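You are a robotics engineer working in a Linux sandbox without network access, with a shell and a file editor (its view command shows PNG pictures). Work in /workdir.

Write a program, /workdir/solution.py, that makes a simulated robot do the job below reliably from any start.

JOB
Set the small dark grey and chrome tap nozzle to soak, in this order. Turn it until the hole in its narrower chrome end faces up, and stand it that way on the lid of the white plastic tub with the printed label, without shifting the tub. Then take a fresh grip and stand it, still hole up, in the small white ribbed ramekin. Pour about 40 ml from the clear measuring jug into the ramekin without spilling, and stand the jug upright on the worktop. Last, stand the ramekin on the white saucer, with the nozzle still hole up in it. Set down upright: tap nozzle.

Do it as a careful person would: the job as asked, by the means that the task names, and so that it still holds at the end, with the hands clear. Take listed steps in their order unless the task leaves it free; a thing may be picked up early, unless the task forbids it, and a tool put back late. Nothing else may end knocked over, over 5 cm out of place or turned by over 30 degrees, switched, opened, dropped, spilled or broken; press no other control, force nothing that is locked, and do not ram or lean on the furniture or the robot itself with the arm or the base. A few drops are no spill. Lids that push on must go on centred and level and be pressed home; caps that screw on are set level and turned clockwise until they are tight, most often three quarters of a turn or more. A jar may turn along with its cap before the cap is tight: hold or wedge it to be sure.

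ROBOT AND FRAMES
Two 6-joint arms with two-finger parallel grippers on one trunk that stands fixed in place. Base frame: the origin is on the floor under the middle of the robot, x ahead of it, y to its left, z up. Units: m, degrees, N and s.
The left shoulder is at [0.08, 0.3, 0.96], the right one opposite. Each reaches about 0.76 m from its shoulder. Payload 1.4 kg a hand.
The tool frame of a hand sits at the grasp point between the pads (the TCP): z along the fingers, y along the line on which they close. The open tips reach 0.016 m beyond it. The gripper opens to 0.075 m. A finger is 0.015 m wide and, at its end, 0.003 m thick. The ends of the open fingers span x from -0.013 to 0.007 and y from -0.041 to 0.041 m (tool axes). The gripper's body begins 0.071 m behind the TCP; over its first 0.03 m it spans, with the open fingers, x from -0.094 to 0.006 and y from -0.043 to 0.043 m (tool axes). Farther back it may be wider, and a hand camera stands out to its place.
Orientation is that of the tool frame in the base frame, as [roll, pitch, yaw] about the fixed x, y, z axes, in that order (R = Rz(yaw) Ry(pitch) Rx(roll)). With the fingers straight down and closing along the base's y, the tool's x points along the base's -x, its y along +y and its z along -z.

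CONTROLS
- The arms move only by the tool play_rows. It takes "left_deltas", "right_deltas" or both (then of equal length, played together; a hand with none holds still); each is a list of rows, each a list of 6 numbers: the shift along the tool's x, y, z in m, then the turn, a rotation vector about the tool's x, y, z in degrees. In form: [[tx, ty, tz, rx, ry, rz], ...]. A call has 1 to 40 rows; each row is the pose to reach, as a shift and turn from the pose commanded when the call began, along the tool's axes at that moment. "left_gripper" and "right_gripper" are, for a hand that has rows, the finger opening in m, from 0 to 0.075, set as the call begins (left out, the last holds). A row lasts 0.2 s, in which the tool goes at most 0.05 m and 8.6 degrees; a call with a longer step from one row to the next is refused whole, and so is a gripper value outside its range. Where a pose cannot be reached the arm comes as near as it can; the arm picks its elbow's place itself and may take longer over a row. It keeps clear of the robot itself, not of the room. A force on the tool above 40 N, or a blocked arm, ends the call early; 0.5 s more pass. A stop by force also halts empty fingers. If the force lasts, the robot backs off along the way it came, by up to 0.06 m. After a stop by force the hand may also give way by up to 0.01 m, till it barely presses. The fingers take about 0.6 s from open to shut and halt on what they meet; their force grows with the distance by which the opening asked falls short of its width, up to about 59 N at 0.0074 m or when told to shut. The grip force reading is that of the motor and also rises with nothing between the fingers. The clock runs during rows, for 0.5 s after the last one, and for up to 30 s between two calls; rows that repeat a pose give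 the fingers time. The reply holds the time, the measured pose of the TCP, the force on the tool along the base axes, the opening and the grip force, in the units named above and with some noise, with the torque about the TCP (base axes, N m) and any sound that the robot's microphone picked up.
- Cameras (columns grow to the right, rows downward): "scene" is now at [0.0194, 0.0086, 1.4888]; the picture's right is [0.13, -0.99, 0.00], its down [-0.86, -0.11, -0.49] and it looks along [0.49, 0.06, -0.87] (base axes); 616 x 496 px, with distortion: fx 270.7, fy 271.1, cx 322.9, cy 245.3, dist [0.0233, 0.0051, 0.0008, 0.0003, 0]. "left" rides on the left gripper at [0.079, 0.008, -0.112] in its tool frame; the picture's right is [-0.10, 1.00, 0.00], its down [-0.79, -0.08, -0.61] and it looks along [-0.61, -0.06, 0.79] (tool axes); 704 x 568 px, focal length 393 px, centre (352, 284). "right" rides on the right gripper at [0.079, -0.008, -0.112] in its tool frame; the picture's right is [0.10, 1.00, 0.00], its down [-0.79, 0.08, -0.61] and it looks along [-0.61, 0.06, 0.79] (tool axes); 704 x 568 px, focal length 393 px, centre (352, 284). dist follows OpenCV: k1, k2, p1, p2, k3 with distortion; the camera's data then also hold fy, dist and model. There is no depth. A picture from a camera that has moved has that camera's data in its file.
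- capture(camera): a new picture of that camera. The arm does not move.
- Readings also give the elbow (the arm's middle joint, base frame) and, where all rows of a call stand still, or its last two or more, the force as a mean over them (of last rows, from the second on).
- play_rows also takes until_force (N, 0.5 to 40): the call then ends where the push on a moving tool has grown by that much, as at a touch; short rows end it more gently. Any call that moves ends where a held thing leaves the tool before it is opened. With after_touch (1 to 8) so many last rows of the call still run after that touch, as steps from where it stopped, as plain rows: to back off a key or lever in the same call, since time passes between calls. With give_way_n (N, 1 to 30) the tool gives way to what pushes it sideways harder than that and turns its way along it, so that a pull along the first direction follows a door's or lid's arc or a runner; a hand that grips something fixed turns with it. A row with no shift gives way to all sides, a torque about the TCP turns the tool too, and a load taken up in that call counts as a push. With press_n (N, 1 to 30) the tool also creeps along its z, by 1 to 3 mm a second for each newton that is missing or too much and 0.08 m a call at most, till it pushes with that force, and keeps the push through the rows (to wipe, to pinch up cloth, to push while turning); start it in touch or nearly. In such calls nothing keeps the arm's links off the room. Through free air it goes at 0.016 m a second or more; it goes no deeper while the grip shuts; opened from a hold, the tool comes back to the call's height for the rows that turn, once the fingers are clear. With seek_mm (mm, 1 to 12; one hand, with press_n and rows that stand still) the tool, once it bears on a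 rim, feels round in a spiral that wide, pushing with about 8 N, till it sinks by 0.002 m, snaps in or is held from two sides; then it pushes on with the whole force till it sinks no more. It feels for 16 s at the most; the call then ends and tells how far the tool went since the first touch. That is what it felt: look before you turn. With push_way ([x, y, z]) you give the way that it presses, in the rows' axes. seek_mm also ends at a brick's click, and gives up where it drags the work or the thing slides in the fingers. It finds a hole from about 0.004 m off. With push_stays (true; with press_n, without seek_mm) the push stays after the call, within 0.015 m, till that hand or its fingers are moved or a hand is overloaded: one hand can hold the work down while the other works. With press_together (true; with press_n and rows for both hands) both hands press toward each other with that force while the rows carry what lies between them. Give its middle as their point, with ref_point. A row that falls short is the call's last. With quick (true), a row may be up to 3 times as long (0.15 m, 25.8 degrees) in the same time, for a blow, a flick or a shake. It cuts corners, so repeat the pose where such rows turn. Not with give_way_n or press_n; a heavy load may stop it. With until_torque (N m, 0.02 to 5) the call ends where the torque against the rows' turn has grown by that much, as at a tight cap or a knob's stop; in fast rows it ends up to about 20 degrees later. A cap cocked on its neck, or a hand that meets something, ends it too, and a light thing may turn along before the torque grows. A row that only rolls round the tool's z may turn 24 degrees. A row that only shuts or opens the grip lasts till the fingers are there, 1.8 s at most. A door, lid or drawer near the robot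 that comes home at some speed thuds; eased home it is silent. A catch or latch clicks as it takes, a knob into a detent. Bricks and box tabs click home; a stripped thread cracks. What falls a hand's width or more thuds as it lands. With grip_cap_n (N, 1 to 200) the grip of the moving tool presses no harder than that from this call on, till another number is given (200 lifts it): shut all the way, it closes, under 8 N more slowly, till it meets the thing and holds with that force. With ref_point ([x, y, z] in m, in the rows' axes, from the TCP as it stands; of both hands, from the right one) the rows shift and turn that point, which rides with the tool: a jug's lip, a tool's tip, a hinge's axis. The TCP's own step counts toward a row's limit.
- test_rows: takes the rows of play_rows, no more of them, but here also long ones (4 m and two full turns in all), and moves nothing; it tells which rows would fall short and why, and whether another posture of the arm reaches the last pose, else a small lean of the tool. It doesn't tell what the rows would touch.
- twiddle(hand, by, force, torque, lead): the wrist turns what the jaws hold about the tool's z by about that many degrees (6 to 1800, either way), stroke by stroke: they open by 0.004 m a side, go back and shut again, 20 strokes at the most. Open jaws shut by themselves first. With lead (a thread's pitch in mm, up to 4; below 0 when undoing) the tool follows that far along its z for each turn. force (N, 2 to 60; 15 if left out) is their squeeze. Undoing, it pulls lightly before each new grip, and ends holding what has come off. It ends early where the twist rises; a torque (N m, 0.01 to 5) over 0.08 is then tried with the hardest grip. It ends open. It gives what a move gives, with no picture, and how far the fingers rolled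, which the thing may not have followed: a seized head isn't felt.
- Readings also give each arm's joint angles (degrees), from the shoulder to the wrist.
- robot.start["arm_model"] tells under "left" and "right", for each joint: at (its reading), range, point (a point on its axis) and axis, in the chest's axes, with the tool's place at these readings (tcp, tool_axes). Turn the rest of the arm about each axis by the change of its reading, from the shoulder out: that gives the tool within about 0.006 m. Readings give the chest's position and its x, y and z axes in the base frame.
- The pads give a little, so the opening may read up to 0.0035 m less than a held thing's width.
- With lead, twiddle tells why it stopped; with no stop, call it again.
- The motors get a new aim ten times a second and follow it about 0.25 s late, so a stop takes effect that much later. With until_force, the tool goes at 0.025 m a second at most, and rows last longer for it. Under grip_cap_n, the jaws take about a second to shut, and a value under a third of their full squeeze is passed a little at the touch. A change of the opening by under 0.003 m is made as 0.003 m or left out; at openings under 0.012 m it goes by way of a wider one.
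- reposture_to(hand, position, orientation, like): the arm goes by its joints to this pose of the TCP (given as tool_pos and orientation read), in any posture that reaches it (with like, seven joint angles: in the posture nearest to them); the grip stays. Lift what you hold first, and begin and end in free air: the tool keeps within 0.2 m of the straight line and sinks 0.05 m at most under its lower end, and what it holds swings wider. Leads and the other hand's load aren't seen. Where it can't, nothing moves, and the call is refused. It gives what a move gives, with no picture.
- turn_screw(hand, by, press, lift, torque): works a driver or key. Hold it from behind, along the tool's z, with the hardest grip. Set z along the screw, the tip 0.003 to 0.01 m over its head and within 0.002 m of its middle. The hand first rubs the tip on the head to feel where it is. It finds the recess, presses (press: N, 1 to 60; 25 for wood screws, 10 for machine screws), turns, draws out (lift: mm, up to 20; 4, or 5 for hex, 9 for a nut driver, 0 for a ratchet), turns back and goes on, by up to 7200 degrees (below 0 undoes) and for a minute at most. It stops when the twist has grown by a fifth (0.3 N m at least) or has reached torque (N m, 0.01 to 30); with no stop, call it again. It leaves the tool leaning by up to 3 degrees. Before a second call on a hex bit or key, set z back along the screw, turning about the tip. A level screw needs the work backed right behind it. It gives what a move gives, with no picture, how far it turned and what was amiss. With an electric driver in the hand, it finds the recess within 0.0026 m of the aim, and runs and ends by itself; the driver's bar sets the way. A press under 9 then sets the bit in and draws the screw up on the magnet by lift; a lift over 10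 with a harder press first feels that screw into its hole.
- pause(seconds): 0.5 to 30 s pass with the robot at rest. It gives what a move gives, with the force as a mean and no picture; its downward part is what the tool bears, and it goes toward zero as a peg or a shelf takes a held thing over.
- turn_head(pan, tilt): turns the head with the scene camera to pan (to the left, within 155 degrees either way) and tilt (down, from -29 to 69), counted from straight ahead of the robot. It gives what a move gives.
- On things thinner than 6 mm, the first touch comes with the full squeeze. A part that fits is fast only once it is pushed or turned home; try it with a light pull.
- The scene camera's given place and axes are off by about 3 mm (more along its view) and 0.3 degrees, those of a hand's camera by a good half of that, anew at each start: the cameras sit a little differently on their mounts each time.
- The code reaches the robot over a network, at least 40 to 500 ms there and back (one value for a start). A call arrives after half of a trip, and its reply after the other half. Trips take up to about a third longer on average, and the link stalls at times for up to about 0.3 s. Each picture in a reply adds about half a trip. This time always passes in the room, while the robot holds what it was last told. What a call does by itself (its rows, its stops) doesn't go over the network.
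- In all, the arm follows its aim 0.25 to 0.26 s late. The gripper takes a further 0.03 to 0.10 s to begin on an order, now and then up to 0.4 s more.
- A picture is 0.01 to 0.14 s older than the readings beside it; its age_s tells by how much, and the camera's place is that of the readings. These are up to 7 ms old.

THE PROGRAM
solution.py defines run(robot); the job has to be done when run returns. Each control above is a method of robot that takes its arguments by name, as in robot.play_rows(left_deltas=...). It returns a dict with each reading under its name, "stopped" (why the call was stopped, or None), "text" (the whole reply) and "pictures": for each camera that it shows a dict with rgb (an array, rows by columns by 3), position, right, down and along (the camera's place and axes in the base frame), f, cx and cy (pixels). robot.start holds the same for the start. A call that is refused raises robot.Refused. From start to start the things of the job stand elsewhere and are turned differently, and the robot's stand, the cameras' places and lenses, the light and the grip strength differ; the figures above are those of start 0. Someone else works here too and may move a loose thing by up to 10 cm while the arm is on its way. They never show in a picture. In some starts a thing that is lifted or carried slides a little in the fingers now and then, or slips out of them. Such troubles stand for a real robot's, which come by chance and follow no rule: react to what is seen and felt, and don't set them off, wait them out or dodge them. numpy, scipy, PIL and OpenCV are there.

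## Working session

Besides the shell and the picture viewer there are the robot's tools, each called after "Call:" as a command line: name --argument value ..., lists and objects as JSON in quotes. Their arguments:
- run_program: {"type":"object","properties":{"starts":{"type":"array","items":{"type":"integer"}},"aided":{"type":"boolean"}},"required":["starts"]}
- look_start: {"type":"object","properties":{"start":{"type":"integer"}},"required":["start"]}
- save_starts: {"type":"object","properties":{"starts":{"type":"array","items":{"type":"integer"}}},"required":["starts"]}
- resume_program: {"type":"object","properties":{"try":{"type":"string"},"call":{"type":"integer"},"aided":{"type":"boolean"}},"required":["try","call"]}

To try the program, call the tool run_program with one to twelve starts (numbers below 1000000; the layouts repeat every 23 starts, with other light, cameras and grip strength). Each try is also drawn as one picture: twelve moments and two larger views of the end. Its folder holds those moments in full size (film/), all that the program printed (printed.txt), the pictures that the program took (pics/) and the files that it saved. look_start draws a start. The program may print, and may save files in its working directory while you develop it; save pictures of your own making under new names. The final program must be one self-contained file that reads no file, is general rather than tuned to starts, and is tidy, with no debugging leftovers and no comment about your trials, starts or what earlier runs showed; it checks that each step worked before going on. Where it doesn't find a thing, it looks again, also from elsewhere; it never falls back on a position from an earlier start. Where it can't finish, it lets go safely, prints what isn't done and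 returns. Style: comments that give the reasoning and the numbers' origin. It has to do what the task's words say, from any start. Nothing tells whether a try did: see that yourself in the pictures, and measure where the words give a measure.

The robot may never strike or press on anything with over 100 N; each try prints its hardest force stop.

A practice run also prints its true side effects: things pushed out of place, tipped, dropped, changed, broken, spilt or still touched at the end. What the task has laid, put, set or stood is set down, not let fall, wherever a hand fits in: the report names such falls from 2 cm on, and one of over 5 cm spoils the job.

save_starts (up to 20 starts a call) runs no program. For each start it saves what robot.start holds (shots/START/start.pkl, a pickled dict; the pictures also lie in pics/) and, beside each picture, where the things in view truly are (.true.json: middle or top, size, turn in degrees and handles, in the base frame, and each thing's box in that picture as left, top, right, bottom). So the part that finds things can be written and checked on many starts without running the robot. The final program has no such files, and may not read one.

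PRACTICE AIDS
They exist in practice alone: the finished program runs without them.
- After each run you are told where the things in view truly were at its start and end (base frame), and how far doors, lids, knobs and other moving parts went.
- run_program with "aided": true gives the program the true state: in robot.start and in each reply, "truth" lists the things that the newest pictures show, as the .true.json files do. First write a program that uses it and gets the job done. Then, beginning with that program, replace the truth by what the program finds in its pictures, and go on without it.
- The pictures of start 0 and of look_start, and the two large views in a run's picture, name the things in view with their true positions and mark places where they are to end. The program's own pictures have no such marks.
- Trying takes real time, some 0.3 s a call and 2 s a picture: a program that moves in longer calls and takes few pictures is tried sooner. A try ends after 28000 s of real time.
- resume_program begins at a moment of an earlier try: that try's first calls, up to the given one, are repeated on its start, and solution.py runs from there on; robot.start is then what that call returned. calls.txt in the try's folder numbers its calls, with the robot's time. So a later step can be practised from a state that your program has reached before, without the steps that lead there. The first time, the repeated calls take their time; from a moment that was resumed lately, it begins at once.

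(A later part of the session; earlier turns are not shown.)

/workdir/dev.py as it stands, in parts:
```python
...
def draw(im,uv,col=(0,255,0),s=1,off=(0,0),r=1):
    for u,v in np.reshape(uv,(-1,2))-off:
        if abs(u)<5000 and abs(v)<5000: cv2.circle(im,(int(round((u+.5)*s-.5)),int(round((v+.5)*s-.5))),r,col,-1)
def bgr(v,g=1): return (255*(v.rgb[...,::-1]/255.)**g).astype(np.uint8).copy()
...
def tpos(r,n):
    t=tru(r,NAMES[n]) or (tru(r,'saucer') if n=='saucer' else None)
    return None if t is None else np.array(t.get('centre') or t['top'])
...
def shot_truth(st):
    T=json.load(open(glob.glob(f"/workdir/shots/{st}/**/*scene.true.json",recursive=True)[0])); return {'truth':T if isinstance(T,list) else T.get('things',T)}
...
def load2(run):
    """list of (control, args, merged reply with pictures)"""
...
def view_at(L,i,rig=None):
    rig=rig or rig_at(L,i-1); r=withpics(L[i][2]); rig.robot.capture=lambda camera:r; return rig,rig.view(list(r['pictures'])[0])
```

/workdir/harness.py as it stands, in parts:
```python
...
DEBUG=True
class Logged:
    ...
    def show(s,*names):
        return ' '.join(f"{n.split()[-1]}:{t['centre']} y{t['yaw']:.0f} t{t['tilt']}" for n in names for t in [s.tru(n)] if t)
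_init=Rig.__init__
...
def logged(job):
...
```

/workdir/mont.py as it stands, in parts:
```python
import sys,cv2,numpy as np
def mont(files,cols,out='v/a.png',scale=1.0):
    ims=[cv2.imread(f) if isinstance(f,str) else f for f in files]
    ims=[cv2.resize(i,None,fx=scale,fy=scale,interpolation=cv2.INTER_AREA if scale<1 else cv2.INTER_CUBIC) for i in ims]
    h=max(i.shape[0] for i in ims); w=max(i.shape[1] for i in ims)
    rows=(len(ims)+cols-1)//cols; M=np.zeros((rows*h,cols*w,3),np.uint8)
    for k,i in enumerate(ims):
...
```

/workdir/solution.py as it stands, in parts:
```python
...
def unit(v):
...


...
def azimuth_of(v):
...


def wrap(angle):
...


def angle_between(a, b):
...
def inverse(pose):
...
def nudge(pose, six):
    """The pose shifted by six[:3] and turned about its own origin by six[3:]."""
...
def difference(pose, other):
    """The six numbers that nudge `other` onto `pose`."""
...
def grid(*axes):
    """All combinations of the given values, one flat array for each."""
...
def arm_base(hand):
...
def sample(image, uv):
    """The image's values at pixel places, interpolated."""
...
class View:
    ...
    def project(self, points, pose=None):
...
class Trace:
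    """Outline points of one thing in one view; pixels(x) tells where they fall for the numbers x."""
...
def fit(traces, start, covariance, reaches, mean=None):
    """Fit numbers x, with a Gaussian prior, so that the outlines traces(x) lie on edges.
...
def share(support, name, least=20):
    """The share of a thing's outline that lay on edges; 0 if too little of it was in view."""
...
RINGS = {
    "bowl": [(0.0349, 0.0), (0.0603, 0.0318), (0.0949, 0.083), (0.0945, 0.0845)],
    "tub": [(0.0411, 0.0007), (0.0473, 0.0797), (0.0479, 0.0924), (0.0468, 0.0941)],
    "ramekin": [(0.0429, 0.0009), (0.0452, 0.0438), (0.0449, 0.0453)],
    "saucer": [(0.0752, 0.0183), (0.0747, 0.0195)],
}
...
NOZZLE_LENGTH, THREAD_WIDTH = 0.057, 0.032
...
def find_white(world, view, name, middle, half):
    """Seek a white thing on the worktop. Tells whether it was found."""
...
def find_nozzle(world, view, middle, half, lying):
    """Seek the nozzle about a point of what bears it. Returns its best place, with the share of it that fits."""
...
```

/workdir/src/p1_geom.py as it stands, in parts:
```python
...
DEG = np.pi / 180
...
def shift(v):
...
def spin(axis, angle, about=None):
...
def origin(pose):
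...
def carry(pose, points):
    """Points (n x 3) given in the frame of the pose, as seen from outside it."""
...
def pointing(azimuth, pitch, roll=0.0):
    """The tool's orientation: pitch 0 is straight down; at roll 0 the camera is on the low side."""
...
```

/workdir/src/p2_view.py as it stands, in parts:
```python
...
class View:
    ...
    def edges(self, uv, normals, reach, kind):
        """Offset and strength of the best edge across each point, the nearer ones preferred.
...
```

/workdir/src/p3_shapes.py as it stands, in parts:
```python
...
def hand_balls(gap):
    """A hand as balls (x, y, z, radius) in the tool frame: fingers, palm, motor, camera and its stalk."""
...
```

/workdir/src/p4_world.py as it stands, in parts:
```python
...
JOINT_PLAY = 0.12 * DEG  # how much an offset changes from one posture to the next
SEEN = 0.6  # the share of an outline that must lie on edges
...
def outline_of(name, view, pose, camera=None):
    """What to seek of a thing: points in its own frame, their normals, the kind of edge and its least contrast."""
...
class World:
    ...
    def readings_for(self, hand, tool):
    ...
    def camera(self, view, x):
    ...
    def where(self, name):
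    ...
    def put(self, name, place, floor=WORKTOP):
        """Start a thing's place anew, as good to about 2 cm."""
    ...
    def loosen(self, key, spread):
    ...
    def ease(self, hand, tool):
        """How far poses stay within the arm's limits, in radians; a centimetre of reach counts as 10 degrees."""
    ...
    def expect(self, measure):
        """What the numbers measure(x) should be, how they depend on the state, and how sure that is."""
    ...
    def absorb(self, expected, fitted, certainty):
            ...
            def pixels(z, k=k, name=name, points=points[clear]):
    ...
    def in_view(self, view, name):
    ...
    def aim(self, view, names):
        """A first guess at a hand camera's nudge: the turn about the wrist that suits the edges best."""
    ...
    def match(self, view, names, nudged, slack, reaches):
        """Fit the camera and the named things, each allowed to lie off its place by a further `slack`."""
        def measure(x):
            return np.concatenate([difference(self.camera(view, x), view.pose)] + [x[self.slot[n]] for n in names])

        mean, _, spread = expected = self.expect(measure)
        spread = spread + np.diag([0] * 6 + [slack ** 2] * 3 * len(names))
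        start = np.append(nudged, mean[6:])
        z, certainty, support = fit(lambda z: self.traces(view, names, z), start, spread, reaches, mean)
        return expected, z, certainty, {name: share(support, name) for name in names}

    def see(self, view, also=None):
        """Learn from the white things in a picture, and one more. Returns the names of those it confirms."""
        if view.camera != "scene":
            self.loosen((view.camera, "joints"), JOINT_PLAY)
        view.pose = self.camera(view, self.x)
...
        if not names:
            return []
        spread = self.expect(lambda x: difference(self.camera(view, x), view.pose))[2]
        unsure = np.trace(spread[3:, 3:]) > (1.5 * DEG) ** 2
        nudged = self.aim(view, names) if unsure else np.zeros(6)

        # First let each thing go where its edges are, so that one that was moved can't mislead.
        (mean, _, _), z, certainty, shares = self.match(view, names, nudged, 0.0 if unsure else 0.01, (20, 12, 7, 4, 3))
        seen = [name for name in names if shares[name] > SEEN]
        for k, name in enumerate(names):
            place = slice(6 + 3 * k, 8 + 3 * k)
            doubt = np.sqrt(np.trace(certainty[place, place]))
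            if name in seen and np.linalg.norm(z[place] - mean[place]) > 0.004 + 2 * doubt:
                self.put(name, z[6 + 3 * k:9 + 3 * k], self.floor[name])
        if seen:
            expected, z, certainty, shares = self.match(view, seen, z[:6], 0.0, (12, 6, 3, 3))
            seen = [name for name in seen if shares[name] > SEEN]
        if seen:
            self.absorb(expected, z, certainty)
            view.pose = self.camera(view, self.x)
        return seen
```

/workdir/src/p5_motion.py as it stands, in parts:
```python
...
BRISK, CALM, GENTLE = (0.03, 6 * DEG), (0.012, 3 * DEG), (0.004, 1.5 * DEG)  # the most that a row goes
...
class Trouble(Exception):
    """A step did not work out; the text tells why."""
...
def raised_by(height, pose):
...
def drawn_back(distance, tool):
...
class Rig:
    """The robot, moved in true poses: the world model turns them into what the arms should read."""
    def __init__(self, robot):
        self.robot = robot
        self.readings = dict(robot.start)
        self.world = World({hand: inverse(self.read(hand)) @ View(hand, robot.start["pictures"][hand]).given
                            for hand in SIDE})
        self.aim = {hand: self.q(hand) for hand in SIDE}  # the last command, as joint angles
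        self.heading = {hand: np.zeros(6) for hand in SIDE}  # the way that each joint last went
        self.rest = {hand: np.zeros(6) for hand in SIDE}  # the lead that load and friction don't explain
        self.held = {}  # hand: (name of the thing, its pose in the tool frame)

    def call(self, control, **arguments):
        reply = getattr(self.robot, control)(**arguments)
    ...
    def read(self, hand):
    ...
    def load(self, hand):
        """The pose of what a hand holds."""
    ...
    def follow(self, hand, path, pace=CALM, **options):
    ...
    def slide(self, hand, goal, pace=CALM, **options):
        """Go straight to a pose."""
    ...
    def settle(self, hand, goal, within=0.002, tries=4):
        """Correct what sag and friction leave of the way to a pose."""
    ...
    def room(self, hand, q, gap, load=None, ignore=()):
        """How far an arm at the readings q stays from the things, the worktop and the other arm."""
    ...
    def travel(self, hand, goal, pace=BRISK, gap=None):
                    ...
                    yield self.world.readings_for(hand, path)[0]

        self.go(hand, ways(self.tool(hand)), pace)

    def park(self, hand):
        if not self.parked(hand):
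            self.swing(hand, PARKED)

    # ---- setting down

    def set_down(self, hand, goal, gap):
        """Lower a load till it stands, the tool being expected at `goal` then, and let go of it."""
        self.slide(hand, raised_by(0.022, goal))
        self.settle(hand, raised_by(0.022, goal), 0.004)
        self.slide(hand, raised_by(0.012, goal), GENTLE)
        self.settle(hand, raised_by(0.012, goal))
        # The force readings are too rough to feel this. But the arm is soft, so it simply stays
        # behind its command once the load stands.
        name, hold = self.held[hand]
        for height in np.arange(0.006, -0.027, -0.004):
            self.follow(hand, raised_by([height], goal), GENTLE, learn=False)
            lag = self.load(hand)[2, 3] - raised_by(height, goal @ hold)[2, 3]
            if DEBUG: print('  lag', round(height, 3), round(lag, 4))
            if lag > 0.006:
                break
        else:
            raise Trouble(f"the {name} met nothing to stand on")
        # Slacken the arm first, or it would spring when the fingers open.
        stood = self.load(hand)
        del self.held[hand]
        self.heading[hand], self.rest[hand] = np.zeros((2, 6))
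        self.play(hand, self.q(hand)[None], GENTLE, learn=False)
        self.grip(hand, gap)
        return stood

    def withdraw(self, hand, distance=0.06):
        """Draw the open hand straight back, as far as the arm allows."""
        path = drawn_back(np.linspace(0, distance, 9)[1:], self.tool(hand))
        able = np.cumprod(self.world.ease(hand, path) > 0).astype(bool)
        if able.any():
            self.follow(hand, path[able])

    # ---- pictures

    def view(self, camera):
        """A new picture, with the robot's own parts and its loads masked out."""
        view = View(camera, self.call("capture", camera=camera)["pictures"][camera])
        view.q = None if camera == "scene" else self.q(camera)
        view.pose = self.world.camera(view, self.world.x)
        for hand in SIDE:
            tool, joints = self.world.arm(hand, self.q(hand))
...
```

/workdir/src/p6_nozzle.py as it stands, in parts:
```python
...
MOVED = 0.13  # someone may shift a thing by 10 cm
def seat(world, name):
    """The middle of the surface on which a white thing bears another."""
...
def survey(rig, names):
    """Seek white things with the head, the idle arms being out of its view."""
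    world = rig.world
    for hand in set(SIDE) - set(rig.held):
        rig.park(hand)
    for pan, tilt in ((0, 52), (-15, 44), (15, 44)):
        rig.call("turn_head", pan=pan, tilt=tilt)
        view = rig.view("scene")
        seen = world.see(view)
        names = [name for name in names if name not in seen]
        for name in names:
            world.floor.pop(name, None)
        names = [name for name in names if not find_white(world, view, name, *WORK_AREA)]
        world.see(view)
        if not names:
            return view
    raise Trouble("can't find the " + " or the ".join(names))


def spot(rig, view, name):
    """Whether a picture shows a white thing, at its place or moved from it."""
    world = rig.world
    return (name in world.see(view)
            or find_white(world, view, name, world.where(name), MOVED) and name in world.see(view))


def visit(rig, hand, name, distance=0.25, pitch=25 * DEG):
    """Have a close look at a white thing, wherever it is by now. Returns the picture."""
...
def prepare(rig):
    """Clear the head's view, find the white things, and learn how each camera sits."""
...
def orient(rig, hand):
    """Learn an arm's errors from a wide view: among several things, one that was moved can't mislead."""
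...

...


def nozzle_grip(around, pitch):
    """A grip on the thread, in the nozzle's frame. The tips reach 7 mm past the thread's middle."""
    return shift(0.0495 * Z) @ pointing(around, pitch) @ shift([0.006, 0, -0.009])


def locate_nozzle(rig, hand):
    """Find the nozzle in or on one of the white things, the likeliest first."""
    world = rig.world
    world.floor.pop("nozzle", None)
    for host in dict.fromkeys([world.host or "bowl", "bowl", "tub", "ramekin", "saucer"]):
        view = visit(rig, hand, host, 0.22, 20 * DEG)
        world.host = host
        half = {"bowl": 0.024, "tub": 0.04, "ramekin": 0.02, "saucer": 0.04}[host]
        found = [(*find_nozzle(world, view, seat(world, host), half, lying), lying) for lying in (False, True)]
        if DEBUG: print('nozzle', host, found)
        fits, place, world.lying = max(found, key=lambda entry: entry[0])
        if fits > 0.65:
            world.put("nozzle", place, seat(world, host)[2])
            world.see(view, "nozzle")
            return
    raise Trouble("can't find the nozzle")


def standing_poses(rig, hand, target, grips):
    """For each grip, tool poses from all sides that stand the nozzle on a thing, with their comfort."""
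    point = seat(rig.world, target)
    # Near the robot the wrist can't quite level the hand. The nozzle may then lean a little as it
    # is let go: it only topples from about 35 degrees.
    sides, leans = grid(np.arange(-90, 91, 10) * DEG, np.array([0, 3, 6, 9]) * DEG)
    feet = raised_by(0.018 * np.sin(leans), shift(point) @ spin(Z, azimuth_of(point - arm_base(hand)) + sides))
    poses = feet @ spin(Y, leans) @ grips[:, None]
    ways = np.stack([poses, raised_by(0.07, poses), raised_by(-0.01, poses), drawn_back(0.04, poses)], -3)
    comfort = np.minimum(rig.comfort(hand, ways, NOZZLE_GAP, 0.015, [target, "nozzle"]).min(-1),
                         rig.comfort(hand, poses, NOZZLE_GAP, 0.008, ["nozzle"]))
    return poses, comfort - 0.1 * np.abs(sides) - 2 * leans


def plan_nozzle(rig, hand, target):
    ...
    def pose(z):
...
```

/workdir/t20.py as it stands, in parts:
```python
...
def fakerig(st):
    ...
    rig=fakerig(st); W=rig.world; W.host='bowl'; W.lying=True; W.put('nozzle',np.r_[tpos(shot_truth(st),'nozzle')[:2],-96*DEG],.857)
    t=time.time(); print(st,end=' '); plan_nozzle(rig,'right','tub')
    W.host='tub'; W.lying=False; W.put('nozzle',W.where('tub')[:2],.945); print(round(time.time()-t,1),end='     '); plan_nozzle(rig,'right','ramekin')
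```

```bash
cd /workdir && cat > t21.py <<'EOF'
from t20 import *
for st in (0,21,7,16,2,8):
    rig=fakerig(st); W=rig.world; W.host='bowl'; W.lying=True; W.put('nozzle',np.r_[tpos(shot_truth(st),'nozzle')[:2],-96*DEG],.857); h='right'
    print(st)
    for H,x0,gap,dep,ps,fl in ((.046,0,.043,.010,(60,65,70,75),np.pi),):
      for p in ps:
       for sk in (0,-10):
        g=lambda ar,p:shift(H*Z)@pointing(ar,p+0*ar,fl)@shift([x0,0,-dep])
        ar=np.arange(0,25,4)*DEG; G=g(ar,p*DEG); N=spin(Z,sk*DEG,origin(W.pose('nozzle')@shift(H*Z)))@W.pose('nozzle'); w=drawn_back([0,.025,.05],(N@G)[:,None])
        e=W.ease(h,w).min(-1)/DEG; r=rig.room(h,W.readings_for(h,w)[0],gap,None,['nozzle']).min(-1)*1e3
        B=hand_balls(gap); rr=W.room(carry(w[3,0],B[:,:3])[:,None],B[:,3:],['nozzle']); 
        print('  ',p,sk,e.round(),r.round(),B[rr.argmin(),:3].round(3), rr[B[:,2]<0].min().round(4))
EOF
python3 t21.py
```

```text
0
   60 0 [-16.   1.  12.  20.  20.  20.  21.] [  1.   1.   2.  -2.  -6.  -9. -12.] [ 0.007  0.044 -0.064] -0.0022
   60 -10 [ 6. 16. 25. 33. 34. 34. 35.] [ -1.  -1.   1.   1.  -4.  -7. -11.] [ 0.007  0.044 -0.064] 0.001
   65 0 [-14.   3.  14.  23.  23.  24.  24.] [-1.  1.  2.  3. -1. -4. -9.] [0.007 0.024 0.016] 0.0032
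   65 -10 [ 5. 15. 24. 33. 36. 36. 37.] [-2. -1.  1.  2.  2. -3. -6.] [ 0.007 -0.024  0.016] 0.0057
   70 0 [-14.   4.  15.  24.  26.  27.  27.] [ 1.  1.  2.  4.  2. -1. -5.] [ 0.007 -0.024  0.016] 0.0078
   70 -10 [ 3. 14. 23. 32. 38. 39. 39.] [-1. -1.  1.  2.  2.  1. -2.] [ 0.007 -0.024  0.016] 0.0099
   75 0 [-13.   5.  16.  25.  29.  29.  30.] [ 1.  1.  2.  3.  3.  1. -1.] [ 0.007 -0.024  0.016] 0.0092
   75 -10 [-0. 12. 22. 30. 38. 41. 42.] [-1. -1.  1.  2.  3.  1. -1.] [ 0.007 -0.024  0.016] 0.0113
21
   60 0 [-24.  -8.   1.   2.   1.   1.   1.] [  1.   1.   2.  -2.  -6.  -9. -12.] [ 0.007  0.044 -0.064] -0.0022
   60 -10 [-3.  6. 14. 15. 15. 15. 15.] [ -1.  -1.   1.   1.  -4.  -7. -11.] [ 0.007  0.044 -0.064] 0.001
   65 0 [-15.  -3.   6.   6.   6.   5.   5.] [-1.  1.  2.  3. -1. -4. -9.] [0.007 0.024 0.016] 0.0032
   65 -10 [-1.  9. 17. 18. 19. 19. 19.] [-2. -1.  1.  2.  2. -3. -6.] [ 0.007 -0.024  0.016] 0.0057
   70 0 [-9.  2. 10. 10. 10. 10. 10.] [ 1.  1.  2.  4.  2. -1. -5.] [ 0.007 -0.024  0.016] 0.0078
   70 -10 [ 1. 10. 19. 22. 22. 22. 23.] [-1. -1.  1.  2.  2.  1. -2.] [ 0.007 -0.024  0.016] 0.0099
   75 0 [-5.  5. 13. 13. 13. 13. 13.] [ 1.  1.  2.  3.  3.  1. -1.] [ 0.007 -0.024  0.016] 0.0092
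   75 -10 [ 3. 12. 20. 25. 25. 26. 26.] [-1. -1.  1.  2.  3.  1. -1.] [ 0.007 -0.024  0.016] 0.0113
7
   60 0 [-44. -26. -15.  -1.   5.   5.   5.] [ -8.  -3.   2.  -2.  -6.  -9. -12.] [ 0.007  0.044 -0.064] -0.0022
   60 -10 [-21. -12.   6.  17.  19.  19.  19.] [ -1.  -1.   1.   1.  -4.  -7. -11.] [ 0.007  0.044 -0.064] 0.001
   65 0 [-38. -19. -13.   6.   9.   9.   9.] [-4.  1.  2.  3. -1. -4. -9.] [0.007 0.024 0.016] 0.0032
   65 -10 [-19. -11.   8.  19.  22.  22.  23.] [-1. -1.  1.  2.  2. -3. -6.] [ 0.007 -0.024  0.016] 0.0057
   70 0 [-32. -14.  -3.  10.  13.  13.  13.] [-2.  1.  2.  4.  2. -1. -5.] [ 0.007 -0.024  0.016] 0.0078
   70 -10 [-18.  -6.  10.  20.  25.  25.  26.] [-1. -1.  1.  2.  2.  1. -2.] [ 0.007 -0.024  0.016] 0.0099
   75 0 [-28. -13.   2.  14.  16.  16.  16.] [ 1.  1.  2.  3.  3.  1. -1.] [ 0.007 -0.024  0.016] 0.0092
   75 -10 [-17.  -4.  11.  21.  28.  28.  28.] [-1. -1.  1.  2.  3.  1. -1.] [ 0.007 -0.024  0.016] 0.0113
16
   60 0 [ 6. 17. 26. 34. 36. 36. 37.] [  1.   1.   2.  -2.  -6.  -9. -12.] [ 0.007  0.044 -0.064] -0.0022
   60 -10 [21. 29. 37. 45. 48. 49. 49.] [ -1.  -1.   1.   1.  -4.  -7. -11.] [ 0.007  0.044 -0.064] 0.001
   65 0 [ 4. 16. 25. 33. 38. 39. 39.] [-1.  1.  2.  3. -1. -4. -9.] [0.007 0.024 0.016] 0.0032
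   65 -10 [17. 26. 34. 42. 49. 50. 51.] [-2. -1.  1.  2.  2. -3. -6.] [ 0.007 -0.024  0.016] 0.0057
   70 0 [ 2. 14. 23. 32. 40. 41. 41.] [ 1.  1.  2.  4.  2. -1. -5.] [ 0.007 -0.024  0.016] 0.0078
   70 -10 [13. 22. 31. 38. 46. 52. 53.] [-1. -1.  1.  2.  2.  1. -2.] [ 0.007 -0.024  0.016] 0.0099
   75 0 [-3. 12. 22. 30. 38. 43. 43.] [ 1.  1.  2.  3.  3.  1. -1.] [ 0.007 -0.024  0.016] 0.0092
   75 -10 [ 8. 18. 27. 35. 42. 49. 54.] [-1. -1.  1.  2.  3.  1. -1.] [ 0.007 -0.024  0.016] 0.0113
2
   60 0 [-23. -16.   1.  12.  12.  12.  13.] [  1.   1.   2.  -2.  -6.  -9. -12.] [ 0.007  0.044 -0.064] -0.0022
   60 -10 [-11.   7.  17.  25.  26.  26.  27.] [ -1.  -1.   1.   1.  -4.  -7. -11.] [ 0.007  0.044 -0.064] 0.001
   65 0 [-19. -14.   5.  15.  16.  16.  17.] [-1.  1.  2.  3. -1. -4. -9.] [0.007 0.024 0.016] 0.0032
   65 -10 [-12.   7.  18.  27.  29.  29.  30.] [-2. -1.  1.  2.  2. -3. -6.] [ 0.007 -0.024  0.016] 0.0057
   70 0 [-16.  -6.   8.  18.  19.  20.  20.] [ 1.  1.  2.  4.  2. -1. -5.] [ 0.007 -0.024  0.016] 0.0078
   70 -10 [-12.   7.  18.  27.  31.  32.  32.] [-1. -1.  1.  2.  2.  1. -2.] [ 0.007 -0.024  0.016] 0.0099
   75 0 [-15.  -2.  10.  20.  22.  23.  23.] [ 1.  1.  2.  3.  3.  1. -1.] [ 0.007 -0.024  0.016] 0.0092
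   75 -10 [-11.   7.  18.  27.  34.  35.  35.] [-1. -1.  1.  2.  3.  1. -1.] [ 0.007 -0.024  0.016] 0.0113
8
   60 0 [-6.  3. 10.  9.  9.  9.  9.] [  1.   1.   2.  -2.  -6.  -9. -12.] [ 0.007  0.044 -0.064] -0.0022
   60 -10 [ 7. 15. 22. 23. 23. 23. 24.] [ -1.  -1.   1.   1.  -4.  -7. -11.] [ 0.007  0.044 -0.064] 0.001
   65 0 [-2.  7. 13. 13. 13. 13. 14.] [-1.  1.  2.  3. -1. -4. -9.] [0.007 0.024 0.016] 0.0032
   65 -10 [ 8. 16. 24. 26. 26. 27. 27.] [-2. -1.  1.  2.  2. -3. -6.] [ 0.007 -0.024  0.016] 0.0057
   70 0 [ 1.  9. 17. 17. 17. 17. 18.] [ 1.  1.  2.  4.  2. -1. -5.] [ 0.007 -0.024  0.016] 0.0078
   70 -10 [ 9. 17. 25. 29. 30. 30. 30.] [-1. -1.  1.  2.  2.  1. -2.] [ 0.007 -0.024  0.016] 0.0099
   75 0 [ 3. 11. 19. 20. 21. 21. 21.] [ 1.  1.  2.  3.  3.  1. -1.] [ 0.007 -0.024  0.016] 0.0092
   75 -10 [ 9. 17. 25. 32. 32. 33. 33.] [-1. -1.  1.  2.  3.  1. -1.] [ 0.007 -0.024  0.016] 0.0113
```

```bash
cd /workdir && python3 - <<'EOF'
p='/workdir/src/p4_world.py'; s=open(p).read()
s=s.replace('''        return expected, z, certainty, {name: share(support, name) for name in names}
''','''        return expected, z, certainty, {name: share(support, name) > SEEN for name in support if support[name][0] >= 20}
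''')
a=s.index('    def see(self')
s=s[:a]+'''    def see(self, view, also=None):
        """Learn from the white things in a picture, and from one more.

        Returns, for each of them that enough is in view of, whether it is where it should be.
        """
        if view.camera != "scene":
            self.loosen((view.camera, "joints"), JOINT_PLAY)
        view.pose = self.camera(view, self.x)
        names = [name for name in self.floor if (name in RINGS or name == also) and self.in_view(view, name)]
        if not names:
            return {}
        spread = self.expect(lambda x: difference(self.camera(view, x), view.pose))[2]
        unsure = np.trace(spread[3:, 3:]) > (1.5 * DEG) ** 2
        nudged = self.aim(view, [name for name in names if name in RINGS] or names) if unsure else np.zeros(6)

        # First let each thing go where its edges are, so that one that was moved can't mislead.
        (mean, _, _), z, certainty, verdicts = self.match(view, names, nudged, 0 if unsure else 0.01, (20, 12, 7, 4, 3))
        for k, name in enumerate(names):
            place = slice(6 + 3 * k, 8 + 3 * k)
            doubt = np.sqrt(np.trace(certainty[place, place]))
            if verdicts.get(name) and np.linalg.norm(z[place] - mean[place]) > 0.004 + 2 * doubt:
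                self.put(name, z[6 + 3 * k:9 + 3 * k], self.floor[name])
        seen = [name for name in names if verdicts.get(name)]
        if seen:
            expected, z, certainty, closer = self.match(view, seen, z[:6], 0.0, (12, 6, 3, 3))
            verdicts.update(closer)
            if any(closer.values()):
                self.absorb(expected, z, certainty)
                view.pose = self.camera(view, self.x)
        return verdicts


'''
open(p,'w').write(s)
p='/workdir/src/p5_motion.py'; s=open(p).read()
a=s.index('    def withdraw('); b=s.index('    # ---- pictures')
s=s[:a]+'''    def withdraw(self, hand, distance=0.05):
        """Take the open hand off a thing: straight back, or more upward if the arm can't do that."""
        tool = self.tool(hand)
        ways = unit(-tool[:3, 2] + np.array([0, 0.5, 1, 3])[:, None] * Z)
        paths = shift(ways[:, None] * np.linspace(0, distance, 9)[1:, None]) @ tool
        able = np.cumprod(self.world.ease(hand, paths) > 0, -1).sum(-1)
        if able.max():
            self.follow(hand, paths[able.argmax(), :able.max()])

'''+s[b:]
s=s.replace('''        self.held = {}  # hand: (name of the thing, its pose in the tool frame)
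''','''        self.held = {}  # hand: (name of the thing, its pose in the tool frame)
        self.source = {}  # hand: where its load stood, and how wide the fingers were open round it
''')
s=s.replace('''    # ---- setting down
''','''    # ---- taking and setting down

    def take(self, hand, name, width, force, hold=None):
        """Shut the fingers on a part of known width."""
        self.source[hand] = self.world.pose(name), self.gap(hand)
        self.grip(hand, 0.0, force)
        if DEBUG: print('gap', self.gap(hand), SHOW(name))
        if abs(self.gap(hand) - width) > 0.004:
            self.grip(hand, self.source[hand][1])
            raise Trouble(f"the fingers missed the {name}")
        self.held[hand] = name, inverse(self.tool(hand)) @ self.world.pose(name) if hold is None else hold
        del self.world.floor[name]
''')
s=s.replace('''        self.grip(hand, gap)
        return stood
''','''        self.grip(hand, gap)
        self.world.put(name, [*stood[:2, 3], azimuth_of(stood[:3, 0])], floor)
''').replace('''    def set_down(self, hand, goal, gap):''','''    def set_down(self, hand, goal, floor):''').replace('''        self.grip(hand, gap)
        self.world.put''','''        self.grip(hand, self.source[hand][1] + 0.004)
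        if DEBUG: print('stood', origin(stood), angle_between(stood[:3, 2], Z) / DEG, SHOW(name))
        self.world.put''').replace("            if DEBUG: print('  lag', round(height, 3), round(lag, 4))\n","")
open(p,'w').write(s)

p='/workdir/src/p6_nozzle.py'; s=open(p).read()
s=s.replace("names = [name for name in names if name not in seen]","names = [name for name in names if not seen.get(name)]")
s=s.replace('''    return (name in world.see(view)
            or find_white(world, view, name, world.where(name), MOVED) and name in world.see(view))''','''    return (world.see(view).get(name)
            or find_white(world, view, name, world.where(name), MOVED) and world.see(view).get(name))''')
a=s.index('NOZZLE_GAP =')
s=s[:a]+'''NOZZLE_GAP = 0.044  # 6 mm to spare on each side of the thread
THREAD = shift(0.047 * Z)  # where the pads take the nozzle


def nozzle_grip(around, pitch, roll):
    """A grip on the thread, in the nozzle's frame. The tips reach 6 mm past the nozzle's axis."""
    return THREAD @ pointing(around, pitch, roll) @ shift(-0.01 * Z)


def locate_nozzle(rig, hand):
    """Find the nozzle in or on one of the white things, the likeliest first."""
    world = rig.world
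    for host in dict.fromkeys([world.host or "bowl", "bowl", "tub", "ramekin", "saucer"]):
        view = visit(rig, hand, host, 0.22, 20 * DEG)
        world.host = host
        half = {"bowl": 0.024, "tub": 0.04, "ramekin": 0.02, "saucer": 0.04}[host]
        found = [(*find_nozzle(world, view, seat(world, host), half, lying), lying) for lying in (False, True)]
        if DEBUG: print('nozzle', host, found)
        fits, place, world.lying = max(found, key=lambda entry: entry[0])
        if fits > 0.65:
            world.put("nozzle", place, seat(world, host)[2])
            world.see(view, "nozzle")
            return
    raise Trouble("can't find the nozzle")


def standing_poses(rig, hand, point, grips):
    """For each grip that points along x, the best tool pose to stand the nozzle at a point, and its comfort."""
    # The nozzle may lean a little as it is let go, if that eases the wrist: it topples only from 35 degrees.
    sides, leans = grid(np.arange(-180, 180, 6) * DEG, np.array([0, 3, 6]) * DEG)
    feet = raised_by(0.018 * np.sin(leans), shift(point) @ spin(Z, sides))
    poses = feet @ spin(Y, leans) @ grips[:, None]
    ways = np.stack([poses, raised_by(0.05, poses), drawn_back(0.03, poses)], -3)
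    comfort = np.minimum(rig.comfort(hand, ways[..., 1:, :, :], NOZZLE_GAP, 0.02, ["nozzle"]).min(-1),
                         rig.comfort(hand, poses, NOZZLE_GAP, 0.008, ["nozzle"]))
    aside = np.abs(wrap(sides - azimuth_of(point - arm_base(hand))))
    best = np.argmax(comfort - 0.1 * aside - 3 * leans, -1)
    return poses[np.arange(len(best)), best], comfort[np.arange(len(best)), best]


def plan_nozzle(rig, hand, point):
    """A grip that suits both taking the nozzle and standing it at a point.

    Returns its comfort, the grip to come with, and the grip as it will be once the jaws have shut.
    """
    world = rig.world
    # In the bowl the hand can only slant with its slim camera side toward the wall, hence both rolls.
    pitch, roll = grid(np.arange(40, 96, 5) * DEG, [0, np.pi]) if world.lying else grid(np.arange(20, 61, 5) * DEG, [0])
    stand = standing_poses(rig, hand, point, nozzle_grip(0 * pitch, pitch, roll))[1]
    if world.lying:  # the jaws turn it into line as they shut, so the hand may come a little askew
        around, skew = grid(np.arange(-42, 43, 3) * DEG, np.array([0, -10, 10]) * DEG)
    else:
        around, skew = grid(np.arange(-180, 180, 10) * DEG, [0.0])
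    nozzle = world.pose("nozzle")
    grips = nozzle_grip(around, pitch[:, None], roll[:, None])
    poses = spin(Z, skew, origin(nozzle @ THREAD)) @ nozzle @ grips
    take = rig.comfort(hand, drawn_back([0, 0.025, 0.05], poses[..., None, :, :]), NOZZLE_GAP, 0.004, ["nozzle"]).min(-1)
    aside = around if world.lying else wrap(azimuth_of(poses[..., :3, 2]) - azimuth_of(origin(nozzle) - arm_base(hand)))
    cost = np.abs(skew) + 0.1 * np.abs(aside) + 0.2 * np.abs(pitch - 35 * DEG)[:, None]
    comfort = np.minimum(take, stand[:, None])
    k, n = np.unravel_index(np.argmax(comfort - cost), cost.shape)
    if DEBUG: print('plan', pitch[k] / DEG, roll[k] / DEG, around[n] / DEG, skew[n] / DEG, take[k, n], stand[k])
    return comfort[k, n], inverse(nozzle) @ poses[k, n], grips[k, n]


def reach_for(rig, hand, name, grip, gap):
    """Bring the open hand to a grip on a thing, checking on the way that the thing is still there."""
    world = rig.world
    planned = world.where(name)
    rig.travel(hand, drawn_back(0.05, world.pose(name) @ grip), gap=gap)
    for distance in (0.02, 0.0):
        seen = world.see(rig.view(hand), name)
        if DEBUG: print('  reach', seen, (world.where(name) - planned) * 1e3)
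        there = seen.get(name, seen.get(world.host, True) if name == "nozzle" else True)
        if not there or np.linalg.norm(world.where(name) - planned) > 0.015:
            raise Trouble(f"the {name} is not where it was")
        goal = drawn_back(distance, world.pose(name) @ grip)
        rig.slide(hand, goal, GENTLE)
        rig.settle(hand, goal, tries=2)
    if DEBUG: d = difference(goal, rig.tool(hand)); print('  at', d[:3] * 1e3, d[3:] / DEG, SHOW(name))


def check_nozzle_hold(rig, hand):
    """Measure how the nozzle sits in the fingers, which may change while it is carried."""
    view = rig.view(hand)
    hold = rig.held[hand][1]
    free, view.free = view.free, view.with_loads
    tool = rig.tool(hand)

    def pose(z):
        return tool @ nudge(hold @ THREAD, z) @ inverse(THREAD)

    def traces(z):
        points, normals, kind, contrast = outline_of("nozzle", view, pose(z))
        clear = sample(view.free, view.project(carry(pose(z), points))) > 0
        return [Trace("nozzle", view, lambda z: view.project(carry(pose(z), points[clear])),
                      normals[clear], kind, contrast, 2.0)]

    spread = np.array([0.004, 0.001, 0.004, 2 * DEG, 8 * DEG, 2 * DEG])  # it can't leave the pads' plane
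    z, _, support = fit(traces, np.zeros(6), np.diag(spread ** 2), (20, 12, 7, 4, 3))
    if DEBUG: print('  hold', z[:3] * 1e3, z[3:] / DEG, support)
    if share(support, "nozzle") > 0.75:
        rig.held[hand] = "nozzle", inverse(tool) @ pose(z)
    view.free = free
    if DEBUG: print('  est', origin(rig.load(hand) @ shift(0.029 * Z)), angle_between(rig.load(hand)[:3, 2], Z) / DEG, SHOW('nozzle'))
    return view


def stand_nozzle(rig, target):
    """Take the nozzle from where it is, and stand it hole up on the tub or in the ramekin."""
    world, hand = rig.world, "right"
    orient(rig, hand)
    visit(rig, hand, target)
    locate_nozzle(rig, hand)
    comfort, grip, aligned = plan_nozzle(rig, hand, seat(world, target))
    if comfort < 0.1:
        raise Trouble("no grip on the nozzle can be reached")
    reach_for(rig, hand, "nozzle", grip, NOZZLE_GAP)
    rig.take(hand, "nozzle", THREAD_WIDTH, 40, inverse(aligned))
    rig.withdraw(hand, 0.04) if world.lying else rig.slide(hand, raised_by(0.03, rig.tool(hand)))

    def standing():
        grip = inverse(rig.held[hand][1])
        return standing_poses(rig, hand, seat(world, target), (spin(Z, -azimuth_of(grip[:3, 2])) @ grip)[None])[0][0]

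    rig.travel(hand, raised_by(0.05, standing()), CALM)
    view = check_nozzle_hold(rig, hand)
    print('over', world.see(view))
    rig.set_down(hand, standing(), seat(world, target)[2])
    world.host, world.lying = target, False
    rig.withdraw(hand)
    print('left', SHOW('nozzle', target))


'''
open(p,'w').write(s)
p='/workdir/harness.py'; s=open(p).read()
s=s.replace('''        return ' '.join(f"{n.split()[-1]}''','''        names=[{'nozzle':'tap nozzle','tub':'tub lid','jug':'measuring jug','bowl':'noodle bowl'}.get(n,n) for n in names]
        return ' '.join(f"{n.split()[-1]}''')
open(p,'w').write(s)
EOF
sed -i "s/plan_nozzle(rig,'right','tub')/plan_nozzle(rig,'right',seat(W,'tub'))/; s/plan_nozzle(rig,'right','ramekin')/plan_nozzle(rig,'right',seat(W,'ramekin'))/" t20.py; python3 t20.py | awk 'NR%2==1 || /plan 6/' | cut -c1-90
cat > e5.py <<'EOF'
def job(L):
    rig=Rig(L); prepare(rig)
    for t in ('tub','ramekin'):
        for k in range(3):
            try: stand_nozzle(rig,t); break
            except Trouble as e:
                print('TROUBLE',e,SHOW('nozzle'))
                if rig.gap('right')<.01: rig.held.clear()
                if rig.held: raise
                rig.withdraw('right')
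    locate_nozzle(rig,'right'); rig.park('right')
run=logged(job)
EOF
cat src/p*.py harness.py e5.py > solution.py
```

```text
0 plan 70.0 180.0 12.0 0.0 0.7071067811921239 0.9560400503374376
1 plan 70.0 180.0 12.0 0.0 0.7071067811921239 0.6085166974743794
2 plan 70.0 180.0 12.0 0.0 0.7071067811921239 0.9635468979709614
3 plan 70.0 180.0 12.0 0.0 0.7071067811921239 1.0
4 plan 70.0 180.0 12.0 0.0 0.7071067811921239 0.9955081597429725
5 plan 70.0 180.0 12.0 0.0 0.7071067811921239 1.0
6 plan 70.0 180.0 12.0 0.0 0.7071067811921239 1.0
7 plan 70.0 180.0 12.0 0.0 0.6756201682511688 1.0
8 plan 70.0 180.0 12.0 0.0 0.7071067811921239 1.0
9 plan 70.0 180.0 12.0 0.0 0.7071067811921239 1.0
10 plan 70.0 180.0 12.0 0.0 0.7071067811921239 1.0
11 plan 70.0 180.0 12.0 0.0 0.7071067811921239 0.7394967330324831
12 plan 70.0 180.0 12.0 0.0 0.7071067811921239 1.0
13 plan 70.0 180.0 12.0 0.0 0.7071067811921239 1.0
14 plan 70.0 180.0 12.0 0.0 0.7071067811921239 1.0
15 plan 70.0 180.0 12.0 0.0 0.7071067811921239 0.9919402340947095
16 plan 70.0 180.0 12.0 0.0 0.7071067811921239 1.0
17 plan 70.0 180.0 12.0 0.0 0.7071067811921239 0.938179035579564
18 plan 70.0 180.0 12.0 0.0 0.7071067811921239 1.0
19 plan 70.0 180.0 12.0 0.0 0.7071067811921239 1.0
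20 plan 70.0 180.0 12.0 0.0 0.7071067811921239 1.0
21 plan 70.0 180.0 12.0 0.0 0.6374935398255673 1.0
22 plan 70.0 180.0 12.0 0.0 0.7071067811921239 1.0
```

Call:
run_program --starts '[0,1]' --aided true

```text
start 0: the program ran to its end; ended at 161 s after 60 calls; force stops 0; side effects: none; picture: runs/010_start0/film.png
truly, at the start (base frame, m): tap nozzle middle [0.555, -0.302, 0.876], turned 159.0 degrees; tub lid middle [0.483, -0.085, 0.936], turned 131.0 degrees; ramekin top [0.42, 0.084, 0.858], turned -98.0 degrees; measuring jug middle [0.507, 0.323, 0.922], turned -115.0 degrees; ramekin middle [0.42, 0.084, 0.873], turned -98.0 degrees; right worktop top [0.72, -0.15, 0.85], turned -90.0 degrees; used saucer top [0.662, -0.02, 0.856], turned -91.0 degrees; noodle bowl middle [0.55, -0.3, 0.892], turned -90.0 degrees; scouring paste tub middle [0.483, -0.085, 0.896], turned 131.0 degrees; top drawer middle [0.674, 0.25, 0.734], slid to 0.0 (shut 0.0, open 0.575); teaspoon middle [0.685, 0.205, 0.857], turned -68.0 degrees; tumbler middle [0.715, 0.325, 0.896], turned -90.0 degrees; mug middle [0.695, 0.42, 0.897], turned 145.0 degrees; left food cupboard door middle [0.429, -0.251, 0.486], turned to 0.0 degrees (shut 0.0, open 108.0)
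truly, at the end (base frame, m): tap nozzle middle [0.555, -0.302, 0.876], turned 159.0 degrees; tub lid middle [0.483, -0.085, 0.936], turned 131.0 degrees; ramekin top [0.42, 0.084, 0.858], turned -98.0 degrees; measuring jug middle [0.507, 0.323, 0.922], turned -115.0 degrees; ramekin middle [0.42, 0.084, 0.873], turned -98.0 degrees; right worktop top [0.72, -0.15, 0.85], turned -90.0 degrees; used saucer top [0.662, -0.02, 0.856], turned -91.0 degrees
truly, parts that move: top drawer slides from 0 (shut) to 575 (open) mm: 0 at the start, 0 to 0 on the way, 0 at the end; left food cupboard door turns from 0 (shut) to 108 (open) degrees: 0 at the start, 0 to 0 on the way, 0 at the end; kettle switch turns from 0 (shut) to 14 (open) degrees: 0 at the start, 0 to 0 on the way, 0 at the end; kettle lid turns from 0 (shut) to 82 (open) degrees: -0 at the start, -0 to -0 on the way, -0 at the end; electric pot heat dial turns from 210 (shut) to 0 (open) degrees: 210 at the start, 210 to 210 on the way, 210 at the end; kitchen scale tare button slides from 0 (shut) to 2 (open) mm: -0 at the start, -0 to -0 on the way, -0 at the end
14 nozzle bowl [(0.2823529411764706, array([ 0.5356, -0.305 , -0.0063]), False), (0.875, array([ 0.5531, -0.2977, -1.6714]), True)]
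14 plan 70.0 180.0 9.0 0.0 0.7071067811921239 1.0
16   reach {'bowl': False, 'nozzle': True} [ 0.1292 -0.0327  0.    ]
20   reach {'nozzle': False} [ 0.1292 -0.0327  0.    ]
20 TROUBLE the nozzle is not where it was nozzle:[0.555, -0.302, 0.876] y159 t95
25 nozzle bowl [(0.32142857142857145, array([ 0.542 , -0.3046, -0.0014]), False), (0.875, array([ 0.5533, -0.2979, -1.6767]), True)]
25 plan 70.0 180.0 12.0 0.0 0.7071067811921239 1.0
27   reach {'bowl': False, 'nozzle': True} [-0.2012  0.0679  0.    ]
30   reach {'bowl': False} [-0.2012  0.0679  0.    ]
30 TROUBLE the nozzle is not where it was nozzle:[0.555, -0.302, 0.876] y159 t95
35 nozzle bowl [(0.36904761904761907, array([ 0.5374, -0.2884, -0.0054]), False), (0.828125, array([ 0.553 , -0.2979, -1.6705]), True)]
35 plan 70.0 180.0 9.0 0.0 0.7071067811921239 1.0
37   reach {'bowl': False, 'nozzle': True} [-0.1217  0.0277  0.    ]
41   reach {'bowl': False, 'nozzle': False} [-0.1217  0.0277  0.    ]
41 TROUBLE the nozzle is not where it was nozzle:[0.555, -0.302, 0.876] y159 t95
46 nozzle bowl [(0.3218390804597701, array([ 0.5349, -0.3029,  0.01  ]), False), (0.8125, array([ 0.5529, -0.2979, -1.6707]), True)]
46 plan 70.0 180.0 3.0 0.0 -0.009232311312839721 -0.03737674843890503
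46 TROUBLE no grip on the nozzle can be reached nozzle:[0.555, -0.302, 0.876] y159 t95
51 nozzle bowl [(0.367816091954023, array([ 0.5355, -0.3028,  0.0062]), False), (0.8769230769230769, array([ 0.5526, -0.2977, -1.6716]), True)]
51 plan 70.0 180.0 3.0 0.0 -0.00571413284736652 -0.02457426290833109
51 TROUBLE no grip on the nozzle can be reached nozzle:[0.555, -0.302, 0.876] y159 t95
56 nozzle bowl [(0.35294117647058826, array([ 0.5391, -0.3037,  0.0055]), False), (0.7846153846153846, array([ 0.5526, -0.2978, -1.6733]), True)]
56 plan 70.0 180.0 3.0 0.0 -0.020040541280770634 -0.018609177766595195
56 TROUBLE no grip on the nozzle can be reached nozzle:[0.555, -0.302, 0.876] y159 t95
59 nozzle bowl [(0.36904761904761907, array([ 0.5403, -0.2881,  0.0092]), False), (0.8181818181818182, array([ 0.5527, -0.2978, -1.6744]), True)]

start 1: the program ran to its end; ended at 201 s after 84 calls; force stops 0; side effects: none; picture: runs/010_start1/film.png
truly, at the start (base frame, m): tap nozzle middle [0.555, -0.302, 0.876], turned 159.0 degrees; tub lid middle [0.541, -0.116, 0.936], turned -11.0 degrees; ramekin top [0.525, 0.018, 0.858], turned 83.0 degrees; measuring jug middle [0.458, 0.299, 0.922], turned -83.0 degrees; ramekin middle [0.525, 0.018, 0.873], turned 83.0 degrees; right worktop top [0.72, -0.15, 0.85], turned -90.0 degrees; used saucer top [0.68, 0.0, 0.856], turned -90.0 degrees; noodle bowl middle [0.55, -0.3, 0.892], turned -90.0 degrees; scouring paste tub middle [0.541, -0.116, 0.896], turned -11.0 degrees; teaspoon middle [0.685, 0.205, 0.857], turned -68.0 degrees; top drawer middle [0.674, 0.25, 0.734], slid to 0.0 (shut 0.0, open 0.575); left food cupboard door middle [0.429, -0.251, 0.486], turned to 0.0 degrees (shut 0.0, open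 108.0); tumbler middle [0.715, 0.325, 0.896], turned -90.0 degrees; mug middle [0.695, 0.42, 0.897], turned 145.0 degrees
truly, at the end (base frame, m): tap nozzle middle [0.528, 0.022, 0.887], turned -55.0 degrees; tub lid middle [0.541, -0.116, 0.936], turned -11.0 degrees; ramekin top [0.525, 0.018, 0.858], turned 83.0 degrees; measuring jug middle [0.458, 0.299, 0.922], turned -83.0 degrees; ramekin middle [0.525, 0.018, 0.873], turned 83.0 degrees; right worktop top [0.72, -0.15, 0.85], turned -90.0 degrees; used saucer top [0.68, 0.0, 0.856], turned -90.0 degrees; scouring paste tub middle [0.541, -0.116, 0.896], turned -11.0 degrees; saucer middle [0.68, 0.0, 0.86], turned -90.0 degrees; teaspoon middle [0.685, 0.205, 0.857], turned -68.0 degrees; noodle bowl middle [0.55, -0.3, 0.892], turned -90.0 degrees; kitchen scale tare button middle [0.875, -0.129, 0.869], slid to -0.0 (shut 0.0, open 0.002); top drawer middle [0.674, 0.25, 0.734], slid to 0.0 (shut 0.0, open 0.575); tumbler middle [0.715, 0.325, 0.896], turned -90.0 degrees; kitchen scale middle [0.965, -0.08, 0.859], turned -94.0 degrees; kettle switch middle [0.793, -0.377, 0.888], turned to 0.0 degrees (shut 0.0, open 14.0)
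truly, parts that move: top drawer slides from 0 (shut) to 575 (open) mm: 0 at the start, 0 to 0 on the way, 0 at the end; left food cupboard door turns from 0 (shut) to 108 (open) degrees: 0 at the start, 0 to 0 on the way, 0 at the end; kettle switch turns from 0 (shut) to 14 (open) degrees: 0 at the start, 0 to 0 on the way, 0 at the end; kitchen scale tare button slides from 0 (shut) to 2 (open) mm: -0 at the start, -0 to -0 on the way, -0 at the end; kettle lid turns from 0 (shut) to 82 (open) degrees: -0 at the start, -0 to -0 on the way, -0 at the end; electric pot heat dial turns from 210 (shut) to 0 (open) degrees: 210 at the start, 210 to 210 on the way, 210 at the end; second drawer slides from 0 (shut) to 575 (open) mm: 0 at the start, 0 to 0 on the way, 0 at the end
, 'nozzle': True} [-0.0487  0.0191  0.    ]
31   reach {'bowl': False, 'nozzle': True} [-0.0549  0.0343  0.    ]
34   at [-0.086  -0.6935  1.0347] [ 0.1734 -0.0534 -0.1079] nozzle:[0.555, -0.302, 0.876] y159 t95
35 gap 0.0314 nozzle:[0.555, -0.302, 0.876] y158 t95
39   hold [-5.0956 -0.1262 -2.187 ] [-0.162   4.9241 -0.4118] {'nozzle': (44, 33)}
39   est [ 0.537  -0.1221  1.0247] 0.7468590271794314 nozzle:[0.542, -0.119, 1.021] y-70 t1
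39 over {'bowl': True, 'saucer': True}
47 stood [ 0.5379 -0.1183  0.9458] 1.0406703004264295 nozzle:[0.541, -0.113, 0.974] y-70 t0
48 left nozzle:[0.541, -0.113, 0.974] y-70 t0 lid:[0.541, -0.116, 0.936] y-11 t0
52 nozzle tub [(0.8904109589041096, array([ 0.5345, -0.1175,  0.0144]), False), (0.6341463414634146, array([ 0.5225, -0.1346,  0.8584]), True)]
52 plan 35.0 0.0 20.0 0.0 1.0 1.0
54   reach {'saucer': True, 'tub': False, 'ramekin': True, 'nozzle': True} [0.1283 0.0199 0.    ]
58   reach {'saucer': True, 'tub': False, 'ramekin': True, 'nozzle': True} [0.0941 0.0733 0.    ]
59   at [ 1.4915  1.057  -0.7115] [ 0.2411 -0.1698  0.1497] nozzle:[0.541, -0.113, 0.974] y-70 t0
60 gap 0.032 nozzle:[0.542, -0.113, 0.974] y-70 t0
63   hold [-1.4818 -0.0385  4.2034] [-0.3484  2.1707  0.2578] {'nozzle': (74, 67)}
63   est [0.5206 0.0173 0.9401] 1.7205786060287334 nozzle:[0.525, 0.02, 0.94] y-56 t0
63 over {'saucer': True, 'ramekin': True}
75 stood [0.5236 0.0164 0.8581] 0.7907198490477254 nozzle:[0.528, 0.022, 0.887] y-55 t0
76 left nozzle:[0.528, 0.022, 0.887] y-55 t0 ramekin:[0.525, 0.018, 0.873] y83 t0
78 nozzle ramekin [(0.5897435897435898, array([ 0.5232,  0.0193, -0.0171]), False), (0.5245901639344263, array([0.5364, 0.0106, 2.2322]), True)]
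80 nozzle bowl [(0.23809523809523808, array([ 0.5381, -0.2957, -0.0056]), False), (0.2923076923076923, array([ 0.5227, -0.3092, -2.3857]), True)]
82 nozzle tub [(0.2647058823529412, array([ 0.4963, -0.1469, -0.0071]), False), (0.4444444444444444, array([ 0.5746, -0.0826, -1.1927]), True)]
84 nozzle saucer [(0.38461538461538464, array([0.6905, 0.0235, 0.0031]), False), (0.38596491228070173, array([ 0.6884,  0.0308, -0.2315]), True)]
Traceback (most recent call last):
  File "solution.py", line 1363, in run
    try: job(L)
         ~~~^^^
  File "solution.py", line 1377, in job
    locate_nozzle(rig,'right'); rig.park('right')
    ~~~~~~~~~~~~~^^^^^^^^^^^^^
  File "solution.py", line 1224, in locate_nozzle
    raise Trouble("can't find the nozzle")
<run_path>.Trouble: can't find the nozzle
```

```bash
cd /workdir && cat > tv.py <<'EOF'
from dev import *
# tv.py cols scale run:idx[:also] ...  overlay of traces, green = on an edge
ims=[]
for a in sys.argv[3:]:
    run,i,*also=a.split(':'); i=int(i); L,_=load2(run); rig,v=view_at(L,i); W=rig.world; also=also[0] if also and also[0] in W.floor else None
    r=W.see(v,also); names=[n for n in W.floor if (n in RINGS or n==also) and W.in_view(v,n)]; z=np.concatenate([np.zeros(6)]+[W.x[W.slot[n]] for n in names])
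    im=bgr(v,.75); im[v.free==0]=im[v.free==0]*.7+[40,0,0]; s=float(sys.argv[2]); im=cv2.resize(im,None,fx=s,fy=s,interpolation=cv2.INTER_CUBIC); out={}
    for t in W.traces(v,names,z):
        if not len(t.normals): continue
        uv=t.pixels(z); off,st=v.edges(uv,t.normals,4,t.kind); ok=(st>t.contrast)&(abs(off)<t.within); out[t.name]=(len(ok),int(ok.sum()))
        draw(im,uv[ok],(0,200,0),s); draw(im,uv[~ok&(st>t.contrast)],(0,0,255),s); draw(im,uv[st<=t.contrast],(255,0,255),s)
    print(a,r,out); im=im if v.camera=='scene' else im[::-1,::-1].copy(); cv2.putText(im,str(i),(8,28),0,1,(0,255,0),2); ims.append(im)
mont(ims,int(sys.argv[1]))
EOF
python3 tv.py 3 0.9 010_start0:16:nozzle 010_start0:20:nozzle 010_start0:30:nozzle 010_start1:39 010_start1:54:nozzle 010_start1:78:nozzle
```

```text
010_start0:16:nozzle {'bowl': False, 'nozzle': True} {'bowl': (146, 59), 'nozzle': (53, 39)}
010_start0:20:nozzle {'nozzle': False} {'nozzle': (31, 16)}
010_start0:30:nozzle {'bowl': False} {'bowl': (133, 11), 'nozzle': (37, 14)}
010_start1:39 {'bowl': True, 'saucer': True} {'bowl': (137, 136), 'saucer': (73, 69)}
010_start1:54:nozzle {'saucer': True, 'tub': False, 'ramekin': True, 'nozzle': True} {'bowl': (15, 15), 'saucer': (37, 37), 'tub': (78, 44), 'ramekin': (125, 110), 'nozzle': (85, 72)}
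010_start1:78:nozzle {'saucer': True, 'tub': False, 'ramekin': True, 'nozzle': False} {'saucer': (97, 97), 'tub': (32, 16), 'ramekin': (137, 137), 'nozzle': (74, 9)}
```

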